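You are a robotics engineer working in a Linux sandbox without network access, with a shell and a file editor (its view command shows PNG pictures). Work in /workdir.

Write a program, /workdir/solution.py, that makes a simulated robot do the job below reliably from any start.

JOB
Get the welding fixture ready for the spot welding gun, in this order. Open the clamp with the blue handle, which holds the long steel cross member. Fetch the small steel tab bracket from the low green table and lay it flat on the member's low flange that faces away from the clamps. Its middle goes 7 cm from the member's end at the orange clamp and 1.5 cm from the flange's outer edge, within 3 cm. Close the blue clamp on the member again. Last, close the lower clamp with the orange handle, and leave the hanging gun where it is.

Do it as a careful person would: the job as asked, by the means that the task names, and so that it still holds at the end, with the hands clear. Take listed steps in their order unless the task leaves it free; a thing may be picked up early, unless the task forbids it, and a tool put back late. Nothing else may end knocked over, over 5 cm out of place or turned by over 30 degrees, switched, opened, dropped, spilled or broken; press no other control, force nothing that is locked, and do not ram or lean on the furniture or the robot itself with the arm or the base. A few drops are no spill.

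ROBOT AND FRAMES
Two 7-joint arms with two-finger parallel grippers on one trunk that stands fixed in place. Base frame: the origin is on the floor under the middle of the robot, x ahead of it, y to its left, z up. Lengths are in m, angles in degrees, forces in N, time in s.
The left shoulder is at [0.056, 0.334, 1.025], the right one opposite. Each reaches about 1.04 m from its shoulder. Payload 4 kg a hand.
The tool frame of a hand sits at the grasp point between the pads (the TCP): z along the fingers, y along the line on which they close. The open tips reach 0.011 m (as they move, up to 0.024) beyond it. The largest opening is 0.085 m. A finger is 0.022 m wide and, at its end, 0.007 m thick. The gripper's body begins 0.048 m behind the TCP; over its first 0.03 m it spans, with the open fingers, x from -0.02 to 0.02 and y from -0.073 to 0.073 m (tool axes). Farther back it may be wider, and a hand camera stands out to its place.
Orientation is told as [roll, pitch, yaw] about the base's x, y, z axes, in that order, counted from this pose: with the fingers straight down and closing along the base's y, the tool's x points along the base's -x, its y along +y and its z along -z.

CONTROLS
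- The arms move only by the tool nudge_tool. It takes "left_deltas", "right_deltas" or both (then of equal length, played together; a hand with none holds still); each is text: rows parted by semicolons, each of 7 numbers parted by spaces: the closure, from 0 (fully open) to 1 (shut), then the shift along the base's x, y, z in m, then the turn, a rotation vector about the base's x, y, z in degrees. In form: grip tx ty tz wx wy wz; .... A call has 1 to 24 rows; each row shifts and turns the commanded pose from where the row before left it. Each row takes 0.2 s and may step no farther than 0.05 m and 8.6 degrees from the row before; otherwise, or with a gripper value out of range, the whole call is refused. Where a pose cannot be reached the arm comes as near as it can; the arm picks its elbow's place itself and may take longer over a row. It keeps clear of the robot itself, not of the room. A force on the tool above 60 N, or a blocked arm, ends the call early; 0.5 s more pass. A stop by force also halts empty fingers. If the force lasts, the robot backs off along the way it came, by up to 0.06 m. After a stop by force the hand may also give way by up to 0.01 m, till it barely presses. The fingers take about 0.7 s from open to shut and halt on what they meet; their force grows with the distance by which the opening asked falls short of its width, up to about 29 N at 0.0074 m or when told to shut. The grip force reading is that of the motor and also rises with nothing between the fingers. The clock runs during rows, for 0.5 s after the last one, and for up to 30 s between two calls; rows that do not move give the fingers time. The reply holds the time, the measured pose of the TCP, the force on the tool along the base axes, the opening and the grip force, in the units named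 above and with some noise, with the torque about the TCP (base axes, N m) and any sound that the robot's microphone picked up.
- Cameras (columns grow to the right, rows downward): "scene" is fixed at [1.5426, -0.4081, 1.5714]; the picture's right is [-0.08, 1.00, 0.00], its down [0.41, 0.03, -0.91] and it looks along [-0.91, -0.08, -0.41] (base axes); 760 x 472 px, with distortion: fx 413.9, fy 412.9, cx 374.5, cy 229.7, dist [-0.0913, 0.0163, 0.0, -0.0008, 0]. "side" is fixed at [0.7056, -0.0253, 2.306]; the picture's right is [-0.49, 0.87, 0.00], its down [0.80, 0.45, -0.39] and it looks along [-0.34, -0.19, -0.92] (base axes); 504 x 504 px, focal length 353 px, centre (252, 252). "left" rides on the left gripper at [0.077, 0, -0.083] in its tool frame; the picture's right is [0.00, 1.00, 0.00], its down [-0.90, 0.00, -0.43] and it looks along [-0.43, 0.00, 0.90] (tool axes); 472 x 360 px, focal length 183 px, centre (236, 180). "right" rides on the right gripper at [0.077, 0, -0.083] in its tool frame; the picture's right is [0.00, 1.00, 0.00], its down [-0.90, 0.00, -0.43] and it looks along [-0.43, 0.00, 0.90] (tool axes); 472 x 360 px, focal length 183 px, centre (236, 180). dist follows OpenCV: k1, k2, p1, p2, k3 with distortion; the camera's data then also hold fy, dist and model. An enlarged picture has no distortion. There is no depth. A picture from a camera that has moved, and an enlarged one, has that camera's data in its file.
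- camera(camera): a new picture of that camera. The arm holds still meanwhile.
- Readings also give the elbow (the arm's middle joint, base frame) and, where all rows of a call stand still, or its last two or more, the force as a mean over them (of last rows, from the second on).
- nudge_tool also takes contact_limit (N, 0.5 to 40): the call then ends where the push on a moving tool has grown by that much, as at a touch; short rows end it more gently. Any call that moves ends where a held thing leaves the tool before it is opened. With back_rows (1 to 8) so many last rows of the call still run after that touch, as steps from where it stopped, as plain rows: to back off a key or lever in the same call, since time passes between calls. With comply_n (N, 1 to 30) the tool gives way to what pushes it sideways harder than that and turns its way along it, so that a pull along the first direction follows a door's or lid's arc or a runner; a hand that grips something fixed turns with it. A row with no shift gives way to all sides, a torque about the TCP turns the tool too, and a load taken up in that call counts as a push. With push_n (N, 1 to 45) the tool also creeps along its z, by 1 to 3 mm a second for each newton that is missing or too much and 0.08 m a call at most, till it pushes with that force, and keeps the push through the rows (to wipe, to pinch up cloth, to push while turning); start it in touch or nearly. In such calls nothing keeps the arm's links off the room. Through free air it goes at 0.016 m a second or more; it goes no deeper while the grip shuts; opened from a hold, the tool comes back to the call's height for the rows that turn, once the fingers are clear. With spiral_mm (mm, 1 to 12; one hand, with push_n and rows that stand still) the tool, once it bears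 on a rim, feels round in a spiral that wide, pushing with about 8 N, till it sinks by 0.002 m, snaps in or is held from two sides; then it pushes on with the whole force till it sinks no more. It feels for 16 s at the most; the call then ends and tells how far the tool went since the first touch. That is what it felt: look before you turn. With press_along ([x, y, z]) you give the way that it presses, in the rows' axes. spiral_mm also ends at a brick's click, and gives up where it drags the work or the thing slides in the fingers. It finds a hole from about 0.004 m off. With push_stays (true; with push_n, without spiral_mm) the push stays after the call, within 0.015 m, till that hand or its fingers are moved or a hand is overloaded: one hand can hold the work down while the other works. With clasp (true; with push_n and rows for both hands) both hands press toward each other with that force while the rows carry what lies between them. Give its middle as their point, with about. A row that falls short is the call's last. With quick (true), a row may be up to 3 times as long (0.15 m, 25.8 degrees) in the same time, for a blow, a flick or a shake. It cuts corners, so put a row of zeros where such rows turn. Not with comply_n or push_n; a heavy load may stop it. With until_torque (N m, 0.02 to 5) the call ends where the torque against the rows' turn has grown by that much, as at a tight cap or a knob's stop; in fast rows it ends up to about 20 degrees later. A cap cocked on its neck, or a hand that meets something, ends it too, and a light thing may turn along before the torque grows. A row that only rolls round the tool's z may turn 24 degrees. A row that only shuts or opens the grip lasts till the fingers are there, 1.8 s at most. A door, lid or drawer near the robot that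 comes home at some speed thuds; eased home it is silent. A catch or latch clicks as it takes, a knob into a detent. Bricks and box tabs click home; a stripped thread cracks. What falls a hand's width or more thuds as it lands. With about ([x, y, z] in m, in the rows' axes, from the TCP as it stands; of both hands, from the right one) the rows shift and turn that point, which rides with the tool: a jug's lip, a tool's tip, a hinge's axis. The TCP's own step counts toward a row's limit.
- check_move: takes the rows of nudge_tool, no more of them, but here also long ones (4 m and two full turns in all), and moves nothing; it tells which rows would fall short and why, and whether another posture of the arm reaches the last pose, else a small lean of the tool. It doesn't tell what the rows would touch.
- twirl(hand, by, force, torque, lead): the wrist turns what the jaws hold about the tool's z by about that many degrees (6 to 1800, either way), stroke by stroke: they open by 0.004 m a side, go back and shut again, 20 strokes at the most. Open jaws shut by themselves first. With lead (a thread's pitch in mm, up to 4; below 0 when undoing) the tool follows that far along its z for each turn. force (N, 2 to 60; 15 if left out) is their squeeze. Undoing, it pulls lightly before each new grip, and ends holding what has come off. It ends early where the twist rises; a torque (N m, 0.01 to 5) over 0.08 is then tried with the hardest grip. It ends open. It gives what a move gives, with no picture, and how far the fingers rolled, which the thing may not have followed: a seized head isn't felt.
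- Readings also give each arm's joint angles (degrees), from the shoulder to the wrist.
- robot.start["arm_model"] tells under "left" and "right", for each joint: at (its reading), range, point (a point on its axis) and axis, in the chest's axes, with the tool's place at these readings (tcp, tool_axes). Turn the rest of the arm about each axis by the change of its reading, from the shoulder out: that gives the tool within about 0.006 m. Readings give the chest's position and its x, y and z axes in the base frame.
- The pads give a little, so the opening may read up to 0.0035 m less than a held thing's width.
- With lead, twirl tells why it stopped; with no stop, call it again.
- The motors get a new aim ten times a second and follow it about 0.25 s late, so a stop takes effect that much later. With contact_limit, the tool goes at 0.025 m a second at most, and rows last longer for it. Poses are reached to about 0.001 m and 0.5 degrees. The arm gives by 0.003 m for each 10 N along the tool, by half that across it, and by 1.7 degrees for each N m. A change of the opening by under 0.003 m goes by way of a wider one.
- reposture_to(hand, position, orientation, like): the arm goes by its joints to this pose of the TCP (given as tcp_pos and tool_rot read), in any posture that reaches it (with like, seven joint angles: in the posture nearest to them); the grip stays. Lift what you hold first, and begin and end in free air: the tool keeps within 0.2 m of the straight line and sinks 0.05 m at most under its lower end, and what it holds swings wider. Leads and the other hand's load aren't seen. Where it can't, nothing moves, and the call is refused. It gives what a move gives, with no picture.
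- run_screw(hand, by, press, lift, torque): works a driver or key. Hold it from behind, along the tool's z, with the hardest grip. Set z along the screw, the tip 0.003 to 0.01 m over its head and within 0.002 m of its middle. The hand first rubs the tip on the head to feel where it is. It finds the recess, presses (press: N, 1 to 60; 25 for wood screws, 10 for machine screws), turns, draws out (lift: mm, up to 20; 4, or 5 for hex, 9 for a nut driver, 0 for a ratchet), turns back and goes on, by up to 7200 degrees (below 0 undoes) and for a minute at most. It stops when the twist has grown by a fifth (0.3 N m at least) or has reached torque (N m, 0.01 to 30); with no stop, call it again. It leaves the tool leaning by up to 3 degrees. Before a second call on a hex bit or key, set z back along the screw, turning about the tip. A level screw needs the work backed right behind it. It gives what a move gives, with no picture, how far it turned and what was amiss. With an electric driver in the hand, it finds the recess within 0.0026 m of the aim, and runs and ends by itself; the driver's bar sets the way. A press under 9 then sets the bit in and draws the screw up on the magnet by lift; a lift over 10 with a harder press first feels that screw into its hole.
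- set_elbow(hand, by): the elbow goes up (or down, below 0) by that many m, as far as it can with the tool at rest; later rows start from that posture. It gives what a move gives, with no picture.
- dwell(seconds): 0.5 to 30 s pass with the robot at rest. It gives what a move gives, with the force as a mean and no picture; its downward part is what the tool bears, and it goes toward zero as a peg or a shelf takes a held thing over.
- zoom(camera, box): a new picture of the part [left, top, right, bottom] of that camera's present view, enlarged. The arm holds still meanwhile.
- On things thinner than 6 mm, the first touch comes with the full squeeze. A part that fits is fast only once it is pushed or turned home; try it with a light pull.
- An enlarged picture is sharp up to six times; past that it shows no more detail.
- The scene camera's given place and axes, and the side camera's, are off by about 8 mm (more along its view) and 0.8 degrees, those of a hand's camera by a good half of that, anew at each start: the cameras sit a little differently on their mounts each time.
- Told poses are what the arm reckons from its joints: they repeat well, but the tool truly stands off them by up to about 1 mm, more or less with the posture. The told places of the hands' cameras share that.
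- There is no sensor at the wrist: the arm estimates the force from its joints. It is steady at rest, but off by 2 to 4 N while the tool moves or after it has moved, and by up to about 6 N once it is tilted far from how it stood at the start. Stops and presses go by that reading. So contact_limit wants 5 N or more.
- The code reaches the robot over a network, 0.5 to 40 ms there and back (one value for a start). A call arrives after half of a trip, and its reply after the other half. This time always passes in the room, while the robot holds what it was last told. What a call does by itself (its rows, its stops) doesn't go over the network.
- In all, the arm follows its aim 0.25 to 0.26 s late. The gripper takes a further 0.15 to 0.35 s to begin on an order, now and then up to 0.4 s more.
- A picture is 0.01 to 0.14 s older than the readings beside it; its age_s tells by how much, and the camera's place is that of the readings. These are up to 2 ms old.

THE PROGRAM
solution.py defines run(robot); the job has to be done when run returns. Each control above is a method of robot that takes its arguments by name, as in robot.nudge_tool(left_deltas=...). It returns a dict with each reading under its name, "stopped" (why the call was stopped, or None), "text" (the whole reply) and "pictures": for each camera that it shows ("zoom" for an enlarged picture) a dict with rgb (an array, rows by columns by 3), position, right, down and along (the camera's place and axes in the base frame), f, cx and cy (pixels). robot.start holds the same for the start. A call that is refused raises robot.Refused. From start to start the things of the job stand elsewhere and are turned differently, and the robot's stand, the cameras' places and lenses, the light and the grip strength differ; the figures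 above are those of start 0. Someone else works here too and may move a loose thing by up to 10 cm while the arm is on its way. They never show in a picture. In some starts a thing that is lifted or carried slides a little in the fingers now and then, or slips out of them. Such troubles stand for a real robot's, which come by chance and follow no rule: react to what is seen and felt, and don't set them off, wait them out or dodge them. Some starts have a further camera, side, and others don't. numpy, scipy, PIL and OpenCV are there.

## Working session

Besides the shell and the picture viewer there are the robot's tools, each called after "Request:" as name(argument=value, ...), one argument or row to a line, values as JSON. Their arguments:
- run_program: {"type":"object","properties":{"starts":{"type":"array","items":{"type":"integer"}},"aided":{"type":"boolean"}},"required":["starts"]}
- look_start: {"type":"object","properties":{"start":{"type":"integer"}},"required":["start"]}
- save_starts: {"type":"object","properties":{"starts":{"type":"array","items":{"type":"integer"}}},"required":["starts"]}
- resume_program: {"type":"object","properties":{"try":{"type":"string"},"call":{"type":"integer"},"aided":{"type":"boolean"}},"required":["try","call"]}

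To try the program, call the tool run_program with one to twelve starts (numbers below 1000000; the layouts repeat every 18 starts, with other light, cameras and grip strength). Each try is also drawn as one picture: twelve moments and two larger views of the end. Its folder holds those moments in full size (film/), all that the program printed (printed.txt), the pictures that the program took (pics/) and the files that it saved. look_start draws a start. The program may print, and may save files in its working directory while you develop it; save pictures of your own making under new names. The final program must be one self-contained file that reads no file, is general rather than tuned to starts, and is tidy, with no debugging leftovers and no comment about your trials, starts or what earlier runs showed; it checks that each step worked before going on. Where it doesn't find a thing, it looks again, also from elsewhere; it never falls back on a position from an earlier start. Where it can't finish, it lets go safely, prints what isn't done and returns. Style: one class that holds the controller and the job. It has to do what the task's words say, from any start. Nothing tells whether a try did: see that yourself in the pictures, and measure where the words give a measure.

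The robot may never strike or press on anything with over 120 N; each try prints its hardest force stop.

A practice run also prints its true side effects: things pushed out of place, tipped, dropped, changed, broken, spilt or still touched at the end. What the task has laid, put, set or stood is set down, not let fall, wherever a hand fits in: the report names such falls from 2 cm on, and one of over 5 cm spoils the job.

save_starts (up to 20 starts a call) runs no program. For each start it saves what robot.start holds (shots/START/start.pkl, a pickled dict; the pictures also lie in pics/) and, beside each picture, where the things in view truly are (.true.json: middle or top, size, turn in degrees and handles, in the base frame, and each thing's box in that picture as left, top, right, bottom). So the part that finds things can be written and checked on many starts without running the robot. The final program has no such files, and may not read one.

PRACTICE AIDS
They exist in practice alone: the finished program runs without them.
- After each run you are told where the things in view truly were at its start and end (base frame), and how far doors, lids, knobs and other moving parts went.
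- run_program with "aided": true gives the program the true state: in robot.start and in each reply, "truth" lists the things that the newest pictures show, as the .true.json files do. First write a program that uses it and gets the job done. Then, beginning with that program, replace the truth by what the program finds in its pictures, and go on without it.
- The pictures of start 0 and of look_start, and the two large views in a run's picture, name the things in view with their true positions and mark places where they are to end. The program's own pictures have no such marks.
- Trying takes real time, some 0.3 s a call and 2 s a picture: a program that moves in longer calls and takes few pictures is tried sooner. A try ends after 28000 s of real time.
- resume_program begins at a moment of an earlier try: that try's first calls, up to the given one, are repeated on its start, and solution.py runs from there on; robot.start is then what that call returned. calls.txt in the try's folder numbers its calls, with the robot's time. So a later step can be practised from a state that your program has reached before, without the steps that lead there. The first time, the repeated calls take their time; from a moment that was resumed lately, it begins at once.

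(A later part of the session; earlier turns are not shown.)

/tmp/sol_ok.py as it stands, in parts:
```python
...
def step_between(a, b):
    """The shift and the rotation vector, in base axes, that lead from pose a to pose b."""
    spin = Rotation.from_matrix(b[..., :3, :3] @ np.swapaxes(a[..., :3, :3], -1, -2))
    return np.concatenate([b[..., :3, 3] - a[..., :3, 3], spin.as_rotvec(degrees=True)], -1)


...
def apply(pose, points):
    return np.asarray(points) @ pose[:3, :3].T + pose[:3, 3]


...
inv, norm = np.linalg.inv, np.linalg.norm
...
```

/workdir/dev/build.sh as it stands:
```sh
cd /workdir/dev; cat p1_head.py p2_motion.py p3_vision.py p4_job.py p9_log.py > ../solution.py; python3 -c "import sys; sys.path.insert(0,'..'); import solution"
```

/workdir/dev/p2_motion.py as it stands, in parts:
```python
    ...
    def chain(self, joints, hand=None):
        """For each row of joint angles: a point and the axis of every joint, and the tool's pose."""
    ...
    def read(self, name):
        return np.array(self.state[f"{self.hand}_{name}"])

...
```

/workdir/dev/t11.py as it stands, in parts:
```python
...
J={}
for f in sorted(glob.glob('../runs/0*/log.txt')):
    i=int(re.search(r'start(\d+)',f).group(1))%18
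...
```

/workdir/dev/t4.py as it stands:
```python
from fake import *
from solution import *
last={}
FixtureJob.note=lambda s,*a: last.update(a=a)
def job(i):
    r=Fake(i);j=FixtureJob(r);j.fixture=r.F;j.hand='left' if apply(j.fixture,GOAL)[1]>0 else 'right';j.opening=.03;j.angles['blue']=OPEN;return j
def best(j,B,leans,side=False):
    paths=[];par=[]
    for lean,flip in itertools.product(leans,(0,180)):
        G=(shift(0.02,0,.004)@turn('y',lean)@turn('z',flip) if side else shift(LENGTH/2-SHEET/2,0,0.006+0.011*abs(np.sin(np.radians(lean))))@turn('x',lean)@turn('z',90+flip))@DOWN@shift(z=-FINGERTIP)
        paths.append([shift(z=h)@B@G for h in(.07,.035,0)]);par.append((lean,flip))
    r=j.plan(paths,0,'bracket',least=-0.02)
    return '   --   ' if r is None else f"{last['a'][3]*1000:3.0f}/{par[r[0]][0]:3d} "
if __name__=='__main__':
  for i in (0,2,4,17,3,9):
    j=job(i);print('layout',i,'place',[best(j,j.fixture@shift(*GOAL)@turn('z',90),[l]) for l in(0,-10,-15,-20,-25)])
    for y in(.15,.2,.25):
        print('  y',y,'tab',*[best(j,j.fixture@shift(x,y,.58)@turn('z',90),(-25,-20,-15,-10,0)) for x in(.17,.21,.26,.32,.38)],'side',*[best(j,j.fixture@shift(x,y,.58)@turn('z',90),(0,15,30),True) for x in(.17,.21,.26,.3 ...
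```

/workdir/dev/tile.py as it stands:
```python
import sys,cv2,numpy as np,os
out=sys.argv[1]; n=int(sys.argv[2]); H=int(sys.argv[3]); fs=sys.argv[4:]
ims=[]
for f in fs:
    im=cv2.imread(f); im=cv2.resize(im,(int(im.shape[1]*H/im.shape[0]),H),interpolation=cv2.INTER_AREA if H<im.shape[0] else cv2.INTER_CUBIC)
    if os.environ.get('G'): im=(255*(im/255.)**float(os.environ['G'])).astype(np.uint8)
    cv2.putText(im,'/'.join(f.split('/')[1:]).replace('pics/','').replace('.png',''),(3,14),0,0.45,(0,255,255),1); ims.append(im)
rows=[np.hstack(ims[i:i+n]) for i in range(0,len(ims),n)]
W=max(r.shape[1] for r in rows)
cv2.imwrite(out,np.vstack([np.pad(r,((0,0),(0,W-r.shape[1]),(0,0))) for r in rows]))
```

Request:
run_program(
  starts=[17,12],
  aided=true,
)

```text
start 17: the program ran to its end; ended at 655 s after 261 calls; force stops 0; side effects: none; picture: runs/015_start17/film.png
truly, at the start (base frame, m): blue clamp handle middle [0.451, -0.45, 1.278], turned to -0.0 degrees (shut 0.0, open 88.0); steel tab bracket middle [0.66, -0.232, 0.591], turned 90.0 degrees; weld spot on the fixture's member top [0.638, -0.322, 1.068], turned 90.0 degrees; orange clamp handle middle [0.463, -0.107, 0.88], turned to 88.0 degrees (shut 0.0, open 88.0); rack roller middle [0.625, 0.286, 0.757], turned to -1.7 degrees (shut 0.0, open 360.0); rack roller middle [0.625, 0.384, 0.778], turned to -1.8 degrees (shut 0.0, open 360.0); large blue tote middle [0.665, 0.517, 0.918], turned 82.0 degrees; blue clamp arm middle [0.539, -0.45, 1.185], turned to -0.2 degrees (shut -3.0, open 91.0); black crate middle [0.68, 0.456, 1.454], turned 68.0 degrees; rack roller middle [0.625, 0.481, 0.799], turned to -1.8 degrees (shut 0.0, open 360.0)
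truly, at the end (base frame, m): blue clamp handle middle [0.451, -0.45, 1.278], turned to -0.0 degrees (shut 0.0, open 88.0); steel tab bracket middle [0.66, -0.232, 0.591], turned 90.0 degrees; weld spot on the fixture's member top [0.638, -0.322, 1.068], turned 90.0 degrees; orange clamp handle middle [0.463, -0.107, 0.88], turned to 88.0 degrees (shut 0.0, open 88.0); rack roller middle [0.625, 0.286, 0.757], turned to -1.7 degrees (shut 0.0, open 360.0); rack roller middle [0.625, 0.384, 0.778], turned to -1.8 degrees (shut 0.0, open 360.0); large blue tote middle [0.665, 0.517, 0.918], turned 82.0 degrees; black crate middle [0.68, 0.456, 1.454], turned 68.0 degrees; rack roller middle [0.625, 0.481, 0.799], turned to -1.8 degrees (shut 0.0, open 360.0)
truly, parts that move: blue clamp handle turns from 0 (shut) to 88 (open) degrees: -0 at the start, -0 to -0 on the way, -0 at the end; orange clamp handle turns from 0 (shut) to 88 (open) degrees: 88 at the start, 88 to 88 on the way, 88 at the end; rack roller turns from 0 (shut) to 360 (open) degrees: -1.7 at the start, -1.7 to -1.7 on the way, -1.7 at the end; rack roller turns from 0 (shut) to 360 (open) degrees: -1.8 at the start, -1.8 to -1.8 on the way, -1.8 at the end; blue clamp arm turns from -3 (shut) to 91 (open) degrees: -0.2 at the start, -0.2 to -0.2 on the way, -0.2 at the end; rack roller turns from 0 (shut) to 360 (open) degrees: -1.8 at the start, -1.8 to -1.8 on the way, -1.8 at the end; moving electrode arm turns from 0 (shut) to 5 (open) degrees: -0 at the start, -0 to -0 on the way, -0 at the end; orange clamp arm turns from -3 (shut) to 91 (open) degrees: 88 at the start, 88 to 88 on the way, 88 at the end

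start 12: the program ran to its end; ended at 682 s after 261 calls; force stops 1, the hardest at 60 N; side effects: none; picture: runs/015_start12/film.png
truly, at the start (base frame, m): blue clamp handle middle [0.637, 0.142, 1.278], turned to -0.0 degrees (shut 0.0, open 88.0); steel tab bracket middle [0.661, 0.47, 0.591], turned 135.0 degrees; weld spot on the fixture's member top [0.679, 0.365, 1.068], turned 135.0 degrees; orange clamp handle middle [0.403, 0.393, 0.88], turned to 88.0 degrees (shut 0.0, open 88.0); orange clamp arm middle [0.46, 0.336, 0.936], turned to 88.0 degrees (shut -3.0, open 91.0); steel cross member middle [0.7, 0.262, 1.084], turned 135.0 degrees; blue clamp arm middle [0.699, 0.204, 1.185], turned to -0.2 degrees (shut -3.0, open 91.0)
truly, at the end (base frame, m): blue clamp handle middle [0.637, 0.142, 1.278], turned to -0.0 degrees (shut 0.0, open 88.0); steel tab bracket middle [0.661, 0.47, 0.591], turned 135.0 degrees; weld spot on the fixture's member top [0.679, 0.365, 1.068], turned 135.0 degrees; orange clamp handle middle [0.403, 0.393, 0.88], turned to 88.0 degrees (shut 0.0, open 88.0); blue clamp arm middle [0.699, 0.204, 1.185], turned to -0.2 degrees (shut -3.0, open 91.0); steel cross member middle [0.7, 0.262, 1.084], turned 135.0 degrees; orange clamp arm middle [0.46, 0.336, 0.936], turned to 88.0 degrees (shut -3.0, open 91.0)
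truly, parts that move: blue clamp handle turns from 0 (shut) to 88 (open) degrees: -0 at the start, -0 to -0 on the way, -0 at the end; orange clamp handle turns from 0 (shut) to 88 (open) degrees: 88 at the start, 88 to 88 on the way, 88 at the end; orange clamp arm turns from -3 (shut) to 91 (open) degrees: 88 at the start, 88 to 88 on the way, 88 at the end; blue clamp arm turns from -3 (shut) to 91 (open) degrees: -0.2 at the start, -0.2 to -0.2 on the way, -0.2 at the end; rack roller turns from 0 (shut) to 360 (open) degrees: -1.7 at the start, -1.7 to -1.7 on the way, -1.7 at the end; idle track roller turns from 0 (shut) to 360 (open) degrees: 0 at the start, 0 to 0 on the way, 0 at the end; idle track roller turns from 0 (shut) to 360 (open) degrees: 0 at the start, 0 to 0 on the way, 0 at the end; idle track roller turns from 0 (shut) to 360 (open) degrees: 0 at the start, 0 to 0 on the way, 0 at the end
```

```bash
cd /workdir/dev; sh build.sh; grep -B1 " rep " ../runs/015_start12/log.txt | grep -B1 -v -E "None|HOP|^--" | cut -c1-260; cat > t12.py <<'E'
from t4 import *
import glob,re,ast
J={'right':job(17),'left':job(12)}
R=[]
for f in sorted(glob.glob('../runs/0*/log.txt')):
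    for l in open(f):
        if ' HOP ' in l:
            h=l.split()[2]; q=np.array(ast.literal_eval(l[l.index('[['):])); j=J[h]
            p,a,t=j.chain(np.radians(q))
            st='R' if len(q)==2 else ('D' if norm(p[1]-p[2],axis=1).max()>.03 else 'o')
            s,e,w=p[1,1],p[1,3],p[1,5]; u=(w-s)/norm(w-s); v=e-s-((e-s)@u)*u
            sg=1 if h=='left' else -1
            P,A,T=j.chain(np.radians(np.linspace(q[0],q[1],20)))
            jac=np.concatenate([np.cross(A,T[:,None,:3,3]-P),A],2); sv=np.linalg.svd(jac,compute_uv=False)
            F=dict(ey=e[1]*sg,ex=e[0],ez=e[2],under=v[2],wy=w[1]*sg,wx=w[0],wz=w[2],tx=t[1,0,3],ty=t[1,1,3]*sg,tz=t[1,2,3],tilt=np.degrees(np.arccos(-t[1,2,2])),dq=abs(q[1]-q[0]).max(),sv=sv[-1,-1],svmin=sv[:,-1].min(),ewz=e[2]-w[2],etz=e[2]-t[1,2,3],dist=norm(t[1,:3,3]-t[0,:3,3]),rot=norm(step_between(t[0],t[1])[3:]),reach=norm(t[1,:3,3]-s))
            F.update({f'j{k+1}':abs(q[1,k]) for k in range(7)}); F.update({f'd{k+1}':abs(q[1,k]-q[0,k]) for k in range(7)})
            R.append((st,F,q,h))
S=np.array([r[0] for r in R]); print({k:int((S==k).sum()) for k in 'oRD'})
if __name__=='__main__':
  from scipy.stats import mannwhitneyu
  for k in R[0][1]:
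    v=np.array([r[1][k] for r in R])
    au=[mannwhitneyu(v[S==c],v[S=='o']).statistic/(S==c).sum()/(S=='o').sum() for c in 'RD']
    if max(abs(np.array(au)-.5))>.13: print(f'{k:6s}',np.round(au,2),*[c+str(np.percentile(v[S==c],[0,10,50,90,100]).round(2)) for c in 'oRD'])
E
python3 -c "
import numpy as np; np.set_printoptions(suppress=True); exec(open('t12.py').read())"
```

```text
22 HOP left [[4.5, -90.8, 99.1, 31.4, -90.4, -19.2, -89.0], [-15.4, -119.8, 80.7, 13.7, -50.9, -12.8, -55.9], [-9.7, -115.6, 79.9, 16.3, -55.5, -14.4, -60.2]]
22  rep 52.9 1.0 [ 6.  4. -1.  3. -5. -2. -4.] stopped (left hand): the force on the tool passed its limit at 60 N (the readings are from after the stop); the commanded pose is now the measured one
--
55 HOP left [[-24.4, -73.6, 99.6, 105.3, -144.8, 45.8, -11.2], [-40.9, -91.4, 43.7, 132.5, -130.2, 85.6, -44.8], [44.5, -71.4, -23.2, 122.3, -93.7, 48.8, -12.4]]
55  rep 163.5 1.0 [ 85.  20. -67. -10.  37. -37.  32.] stopped (left hand): the arm was blocked (upper arm on something outside); the commanded pose is now the measured one
{'o': 404, 'R': 88, 'D': 30}
ex     [0.39 0.21] o[-0.36 -0.29  0.01  0.22  0.39] R[-0.35 -0.34 -0.21  0.37  0.43] D[-0.36 -0.34 -0.24 -0.01  0.16]
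ez     [0.25 0.14] o[0.81 1.15 1.4  1.44 1.45] R[0.89 0.95 1.24 1.42 1.44] D[0.82 0.9  1.1  1.33 1.38]
under  [0.22 0.15] o[-0.2  -0.05  0.02  0.2   0.31] R[-0.24 -0.14 -0.03  0.05  0.17] D[-0.24 -0.17 -0.07  0.03  0.25]
wx     [0.42 0.28] o[-0.66 -0.46 -0.06  0.39  0.64] R[-0.65 -0.53 -0.33  0.6   0.69] D[-0.59 -0.54 -0.27 -0.06  0.02]
wz     [0.38 0.28] o[0.72 1.14 1.51 1.73 1.76] R[0.87 1.   1.44 1.64 1.68] D[0.69 0.99 1.29 1.6  1.66]
tx     [0.45 0.33] o[-0.95 -0.62 -0.12  0.55  0.88] R[-0.84 -0.71 -0.31  0.61  0.79] D[-0.82 -0.66 -0.34 -0.04  0.29]
tz     [0.53 0.36] o[0.44 1.   1.56 1.97 2.06] R[1.02 1.26 1.64 1.86 1.96] D[0.49 1.04 1.39 1.8  1.95]
tilt   [0.74 0.5 ] o[  9.31  46.56 108.54 159.17 177.11] R[ 93.33 102.72 139.79 167.75 174.08] D[  5.24  51.05 108.42 150.97 157.82]
sv     [0.58 0.8 ] o[0.   0.01 0.07 0.16 0.22] R[0.01 0.02 0.09 0.2  0.21] D[0.01 0.06 0.15 0.2  0.21]
svmin  [0.58 0.8 ] o[0.   0.   0.04 0.14 0.21] R[0.01 0.01 0.08 0.18 0.19] D[0.01 0.04 0.13 0.19 0.2 ]
etz    [0.32 0.47] o[-0.62 -0.57 -0.24  0.27  0.59] R[-0.55 -0.51 -0.43 -0.26  0.14] D[-0.59 -0.53 -0.27  0.19  0.48]
reach  [0.46 0.33] o[0.24 0.56 0.85 1.02 1.04] R[0.39 0.43 0.88 0.96 1.01] D[0.37 0.44 0.7  0.94 1.04]
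j2     [0.75 0.86] o[  0.2    3.93  26.45  72.86 120.3 ] R[  2.9   20.99  60.25 100.78 109.6 ] D[ 32.2   43.    79.6  107.06 119.8 ]
j4     [0.47 0.71] o[  3.3    7.7   49.65 107.89 139.3 ] R[  3.9    6.51  42.85 108.24 128.9 ] D[ 13.7   47.76  77.2  121.03 132.5 ]
j6     [0.63 0.63] o[  1.9   10.8   42.3   92.09 111.3 ] R[  4.1   24.45  54.25 102.24 111.3 ] D[ 12.8   20.55  64.75  87.48 111.3 ]
d2     [0.57 0.68] o[ 0.    1.9  12.45 38.67 65.  ] R[ 0.4   5.24 16.   32.82 43.2 ] D[ 1.3  10.79 24.6  37.21 58.9 ]
d7     [0.32 0.44] o[  0.     3.5   18.85  42.94 105.5 ] R[ 0.3   1.37  6.95 28.98 61.4 ] D[ 2.    3.87 14.75 33.15 38.9 ]
```

```bash
cd /workdir/dev; cat > t13.py <<'E'
from t12 import *
np.set_printoptions(suppress=True,precision=2,linewidth=200)
j=J['left']
for q in ([-9.7, -115.6, 79.9, 16.3, -55.5, -14.4, -60.2],[44.5, -71.4, -23.2, 122.3, -93.7, 48.8, -12.4]):
    p,a,t=j.chain(np.radians([q])); X=np.vstack([p[0,[1,3,5]],t[0,:3,3]]); print(X.ravel(),'fix',apply(inv(j.fixture),X).ravel())
print('D:')
for st,F,q,h in R:
    if st=='D':
        p,a,t=J[h].chain(np.radians(q)); print(h[0],q[1].astype(int),p[1,3],'->',p[2,3],'under',round(F['under'],2),'w',p[1,5])
o=[r for r in R if r[0]=='o']
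print('ok lowest ey',sorted((round(r[1]['ey'],2),round(r[1]['ex'],2),round(r[1]['ez'],2)) for r in o)[:8])
print('ok lowest under',np.sort([r[1]['under'] for r in o])[:15])
for lo,hi in((0,80),(80,90),(90,100),(100,120),(120,150),(150,180)): print(lo,hi,{k:sum(r[0]==k and lo<=r[1]['tilt']<hi for r in R) for k in 'oRD'})
E
python3 t13.py | sed 's/np.float64//g'
```

```text
{'o': 404, 'R': 88, 'D': 30}
[ 0.06  0.34  1.02 -0.32  0.28  0.85 -0.61  0.31  0.74 -0.86  0.32  0.56] fix [-0.27  0.55  1.02 -0.58  0.77  0.85 -0.76  1.    0.74 -0.93  1.19  0.56]
[ 0.06  0.33  1.02 -0.22  0.61  1.16 -0.13  0.37  1.33 -0.25  0.09  1.37] fix [-0.27  0.54  1.02 -0.27  0.94  1.16 -0.38  0.7   1.33 -0.66  0.59  1.37]
D:
l [-27 -94  39  50  23 -73  21] [-0.32  0.14  1.  ] -> [-0.27  0.12  1.18] under -0.11 w [-0.58  0.18  1.17]
l [ -15 -119   80   13  -50  -12  -55] [-0.3   0.24  0.82] -> [-0.32  0.28  0.85] under -0.01 w [-0.58  0.24  0.69]
l [  2 -99  15 100 -22 -37 -43] [-0.36  0.35  0.96] -> [-0.15  0.2   1.37] under -0.23 w [-0.35  0.43  1.27]
l [ -40  -91   43  132 -130   85  -44] [-0.26  0.06  1.02] -> [-0.22  0.61  1.16] under -0.16 w [-0.21  0.31  1.2 ]
l [ 27 -85 -52  59 -32  70  17] [-0.31  0.53  1.05] -> [-0.26  0.54  1.21] under -0.09 w [-0.54  0.41  1.23]
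l [  26  -48 -107   59   40   59  -19] [-0.22  0.48  1.3 ] -> [-0.2   0.45  1.33] under 0.09 w [-0.49  0.33  1.34]
l [ -8 -86 -24  86  58  64 -91] [-0.36  0.27  1.05] -> [-0.31  0.42  1.2 ] under -0.17 w [-0.34  0.14  1.33]
l [   2 -117  -80   69   42   74  -84] [-0.31  0.35  0.82] -> [-0.34  0.35  0.89] under -0.07 w [-0.43  0.07  0.81]
l [ -11 -108    8   91   76  110 -111] [-0.33  0.25  0.89] -> [-0.25  0.05  1.06] under -0.24 w [-0.43  0.28  1.19]
l [ -9 -55 169  92 -20  70 -29] [-0.29  0.29  1.26] -> [-0.28  0.25  1.26] under 0.25 w [-0.46  0.33  1.  ]
l [ -17 -106  -40   19   42  -91  -49] [-0.33  0.22  0.9 ] -> [-0.33  0.23  0.9 ] under -0.05 w [-0.59  0.05  0.88]
l [  8 -74 -52  53  60 -20 -90] [-0.34  0.4   1.14] -> [-0.33  0.42  1.16] under -0.07 w [-0.51  0.22  1.33]
r [   0  -38    1   24  -45   32 -122] [-0.2  -0.33  1.36] -> [-0.15 -0.26  1.38] under -0.03 w [-0.28 -0.33  1.66]
r [ -9 -50  77  74 -60  64  10] [-0.26 -0.29  1.3 ] -> [-0.2  -0.29  1.36] under 0.04 w [-0.32 -0.57  1.41]
r [  30  -61   29   91  -25  -76 -106] [-0.25 -0.52  1.23] -> [-0.26 -0.46  1.26] under -0.08 w [-0.06 -0.58  1.47]
r [ 24 -91  36  96 -43 -74 -99] [-0.32 -0.51  1.02] -> [-0.34 -0.39  1.15] under -0.17 w [-0.22 -0.66  1.27]
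r [ -14  -87   77  101   -4  -69 -156] [-0.35 -0.23  1.05] -> [-0.09 -0.7   1.15] under -0.04 w [-0.36 -0.54  1.12]
r [ 79 -93 -49  77 -92  23  27] [-0.01 -0.74  0.99] -> [ 0.04 -0.7   1.22] under -0.13 w [-0.26 -0.78  1.18]
r [ 49 -51 -49 117 -82 111 -74] [-0.15 -0.59  1.28] -> [-0.11 -0.59  1.31] under 0.02 w [-0.17 -0.28  1.33]
r [ 57 -82 -59 120  11 -71  78] [-0.16 -0.69  1.07] -> [-0.05 -0.53  1.38] under -0.07 w [-0.26 -0.41  1.18]
r [ 63 -81  -6  76 -21  87  38] [-0.12 -0.71  1.09] -> [ 0.07 -0.72  1.19] under -0.17 w [-0.17 -0.71  1.4 ]
r [ 84 -81 -24 124   9  36  10] [ 0.03 -0.74  1.09] -> [ 0.19 -0.68  1.21] under -0.15 w [-0.07 -0.53  1.29]
r [ 40 -67 -41  94 -16  20 -52] [-0.23 -0.59  1.19] -> [-0.13 -0.6   1.28] under -0.08 w [-0.28 -0.35  1.39]
r [  95  -77  -71  103   60   29 -107] [ 0.11 -0.74  1.11] -> [ 0.12 -0.73  1.14] under -0.02 w [-0.19 -0.67  1.18]
r [ 102  -78  -27  124   64   51 -108] [ 0.16 -0.73  1.11] -> [-0.29 -0.39  1.25] under -0.14 w [-0.01 -0.54  1.29]
r [-28 -32  -9  63 -45  80 -47] [-0.14 -0.23  1.38] -> [-0.14 -0.34  1.39] under -0.02 w [ 0.02 -0.26  1.65]
r [ -1 -43   0  76 -30 -13  29] [-0.23 -0.33  1.33] -> [ 0.1  -0.51  1.4 ] under -0.05 w [-0.06 -0.32  1.6 ]
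r [ 47 -66  -8  74 -19 -48 132] [-0.2  -0.62  1.19] -> [-0.05 -0.67  1.25] under -0.12 w [-0.21 -0.55  1.5 ]
r [ 36 -48 -34  60 -11 -60 130] [-0.19 -0.52  1.3 ] -> [-0.11 -0.54  1.35] under -0.05 w [-0.26 -0.38  1.57]
r [ 14 -39  41  61 -18 -45  60] [-0.19 -0.4   1.35] -> [-0.13 -0.32  1.4 ] under -0.02 w [-0.08 -0.56  1.6 ]
ok lowest ey [((0.12), (-0.26), (1.2)), ((0.13), (-0.26), (1.21)), ((0.13), (-0.26), (1.22)), ((0.14), (-0.31), (0.96)), ((0.14), (-0.31), (0.97)), ((0.15), (-0.32), (0.98)), ((0.15), (-0.28), (1.19)), ((0.15), (-0.27), (1.21))]
ok lowest under [-0.2  -0.17 -0.17 -0.16 -0.15 -0.14 -0.14 -0.13 -0.13 -0.13 -0.12 -0.12 -0.12 -0.11 -0.11]
0 80 {'o': np.int64(115), 'R': np.int64(0), 'D': np.int64(6)}
80 90 {'o': np.int64(28), 'R': np.int64(0), 'D': np.int64(3)}
90 100 {'o': np.int64(33), 'R': np.int64(7), 'D': np.int64(3)}
100 120 {'o': np.int64(65), 'R': np.int64(11), 'D': np.int64(8)}
120 150 {'o': np.int64(99), 'R': np.int64(41), 'D': np.int64(6)}
150 180 {'o': np.int64(64), 'R': np.int64(29), 'D': np.int64(4)}
```

```bash
cd /workdir; G=0.7 python3 dev/tile.py /tmp/a.png 3 500 shots/12/pics/000_side.png shots/0/pics/000_side.png shots/9/pics/000_side.png shots/3/pics/000_side.png shots/4/pics/000_side.png shots/17/pics/000_side.png
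```

```text
(no output)
```

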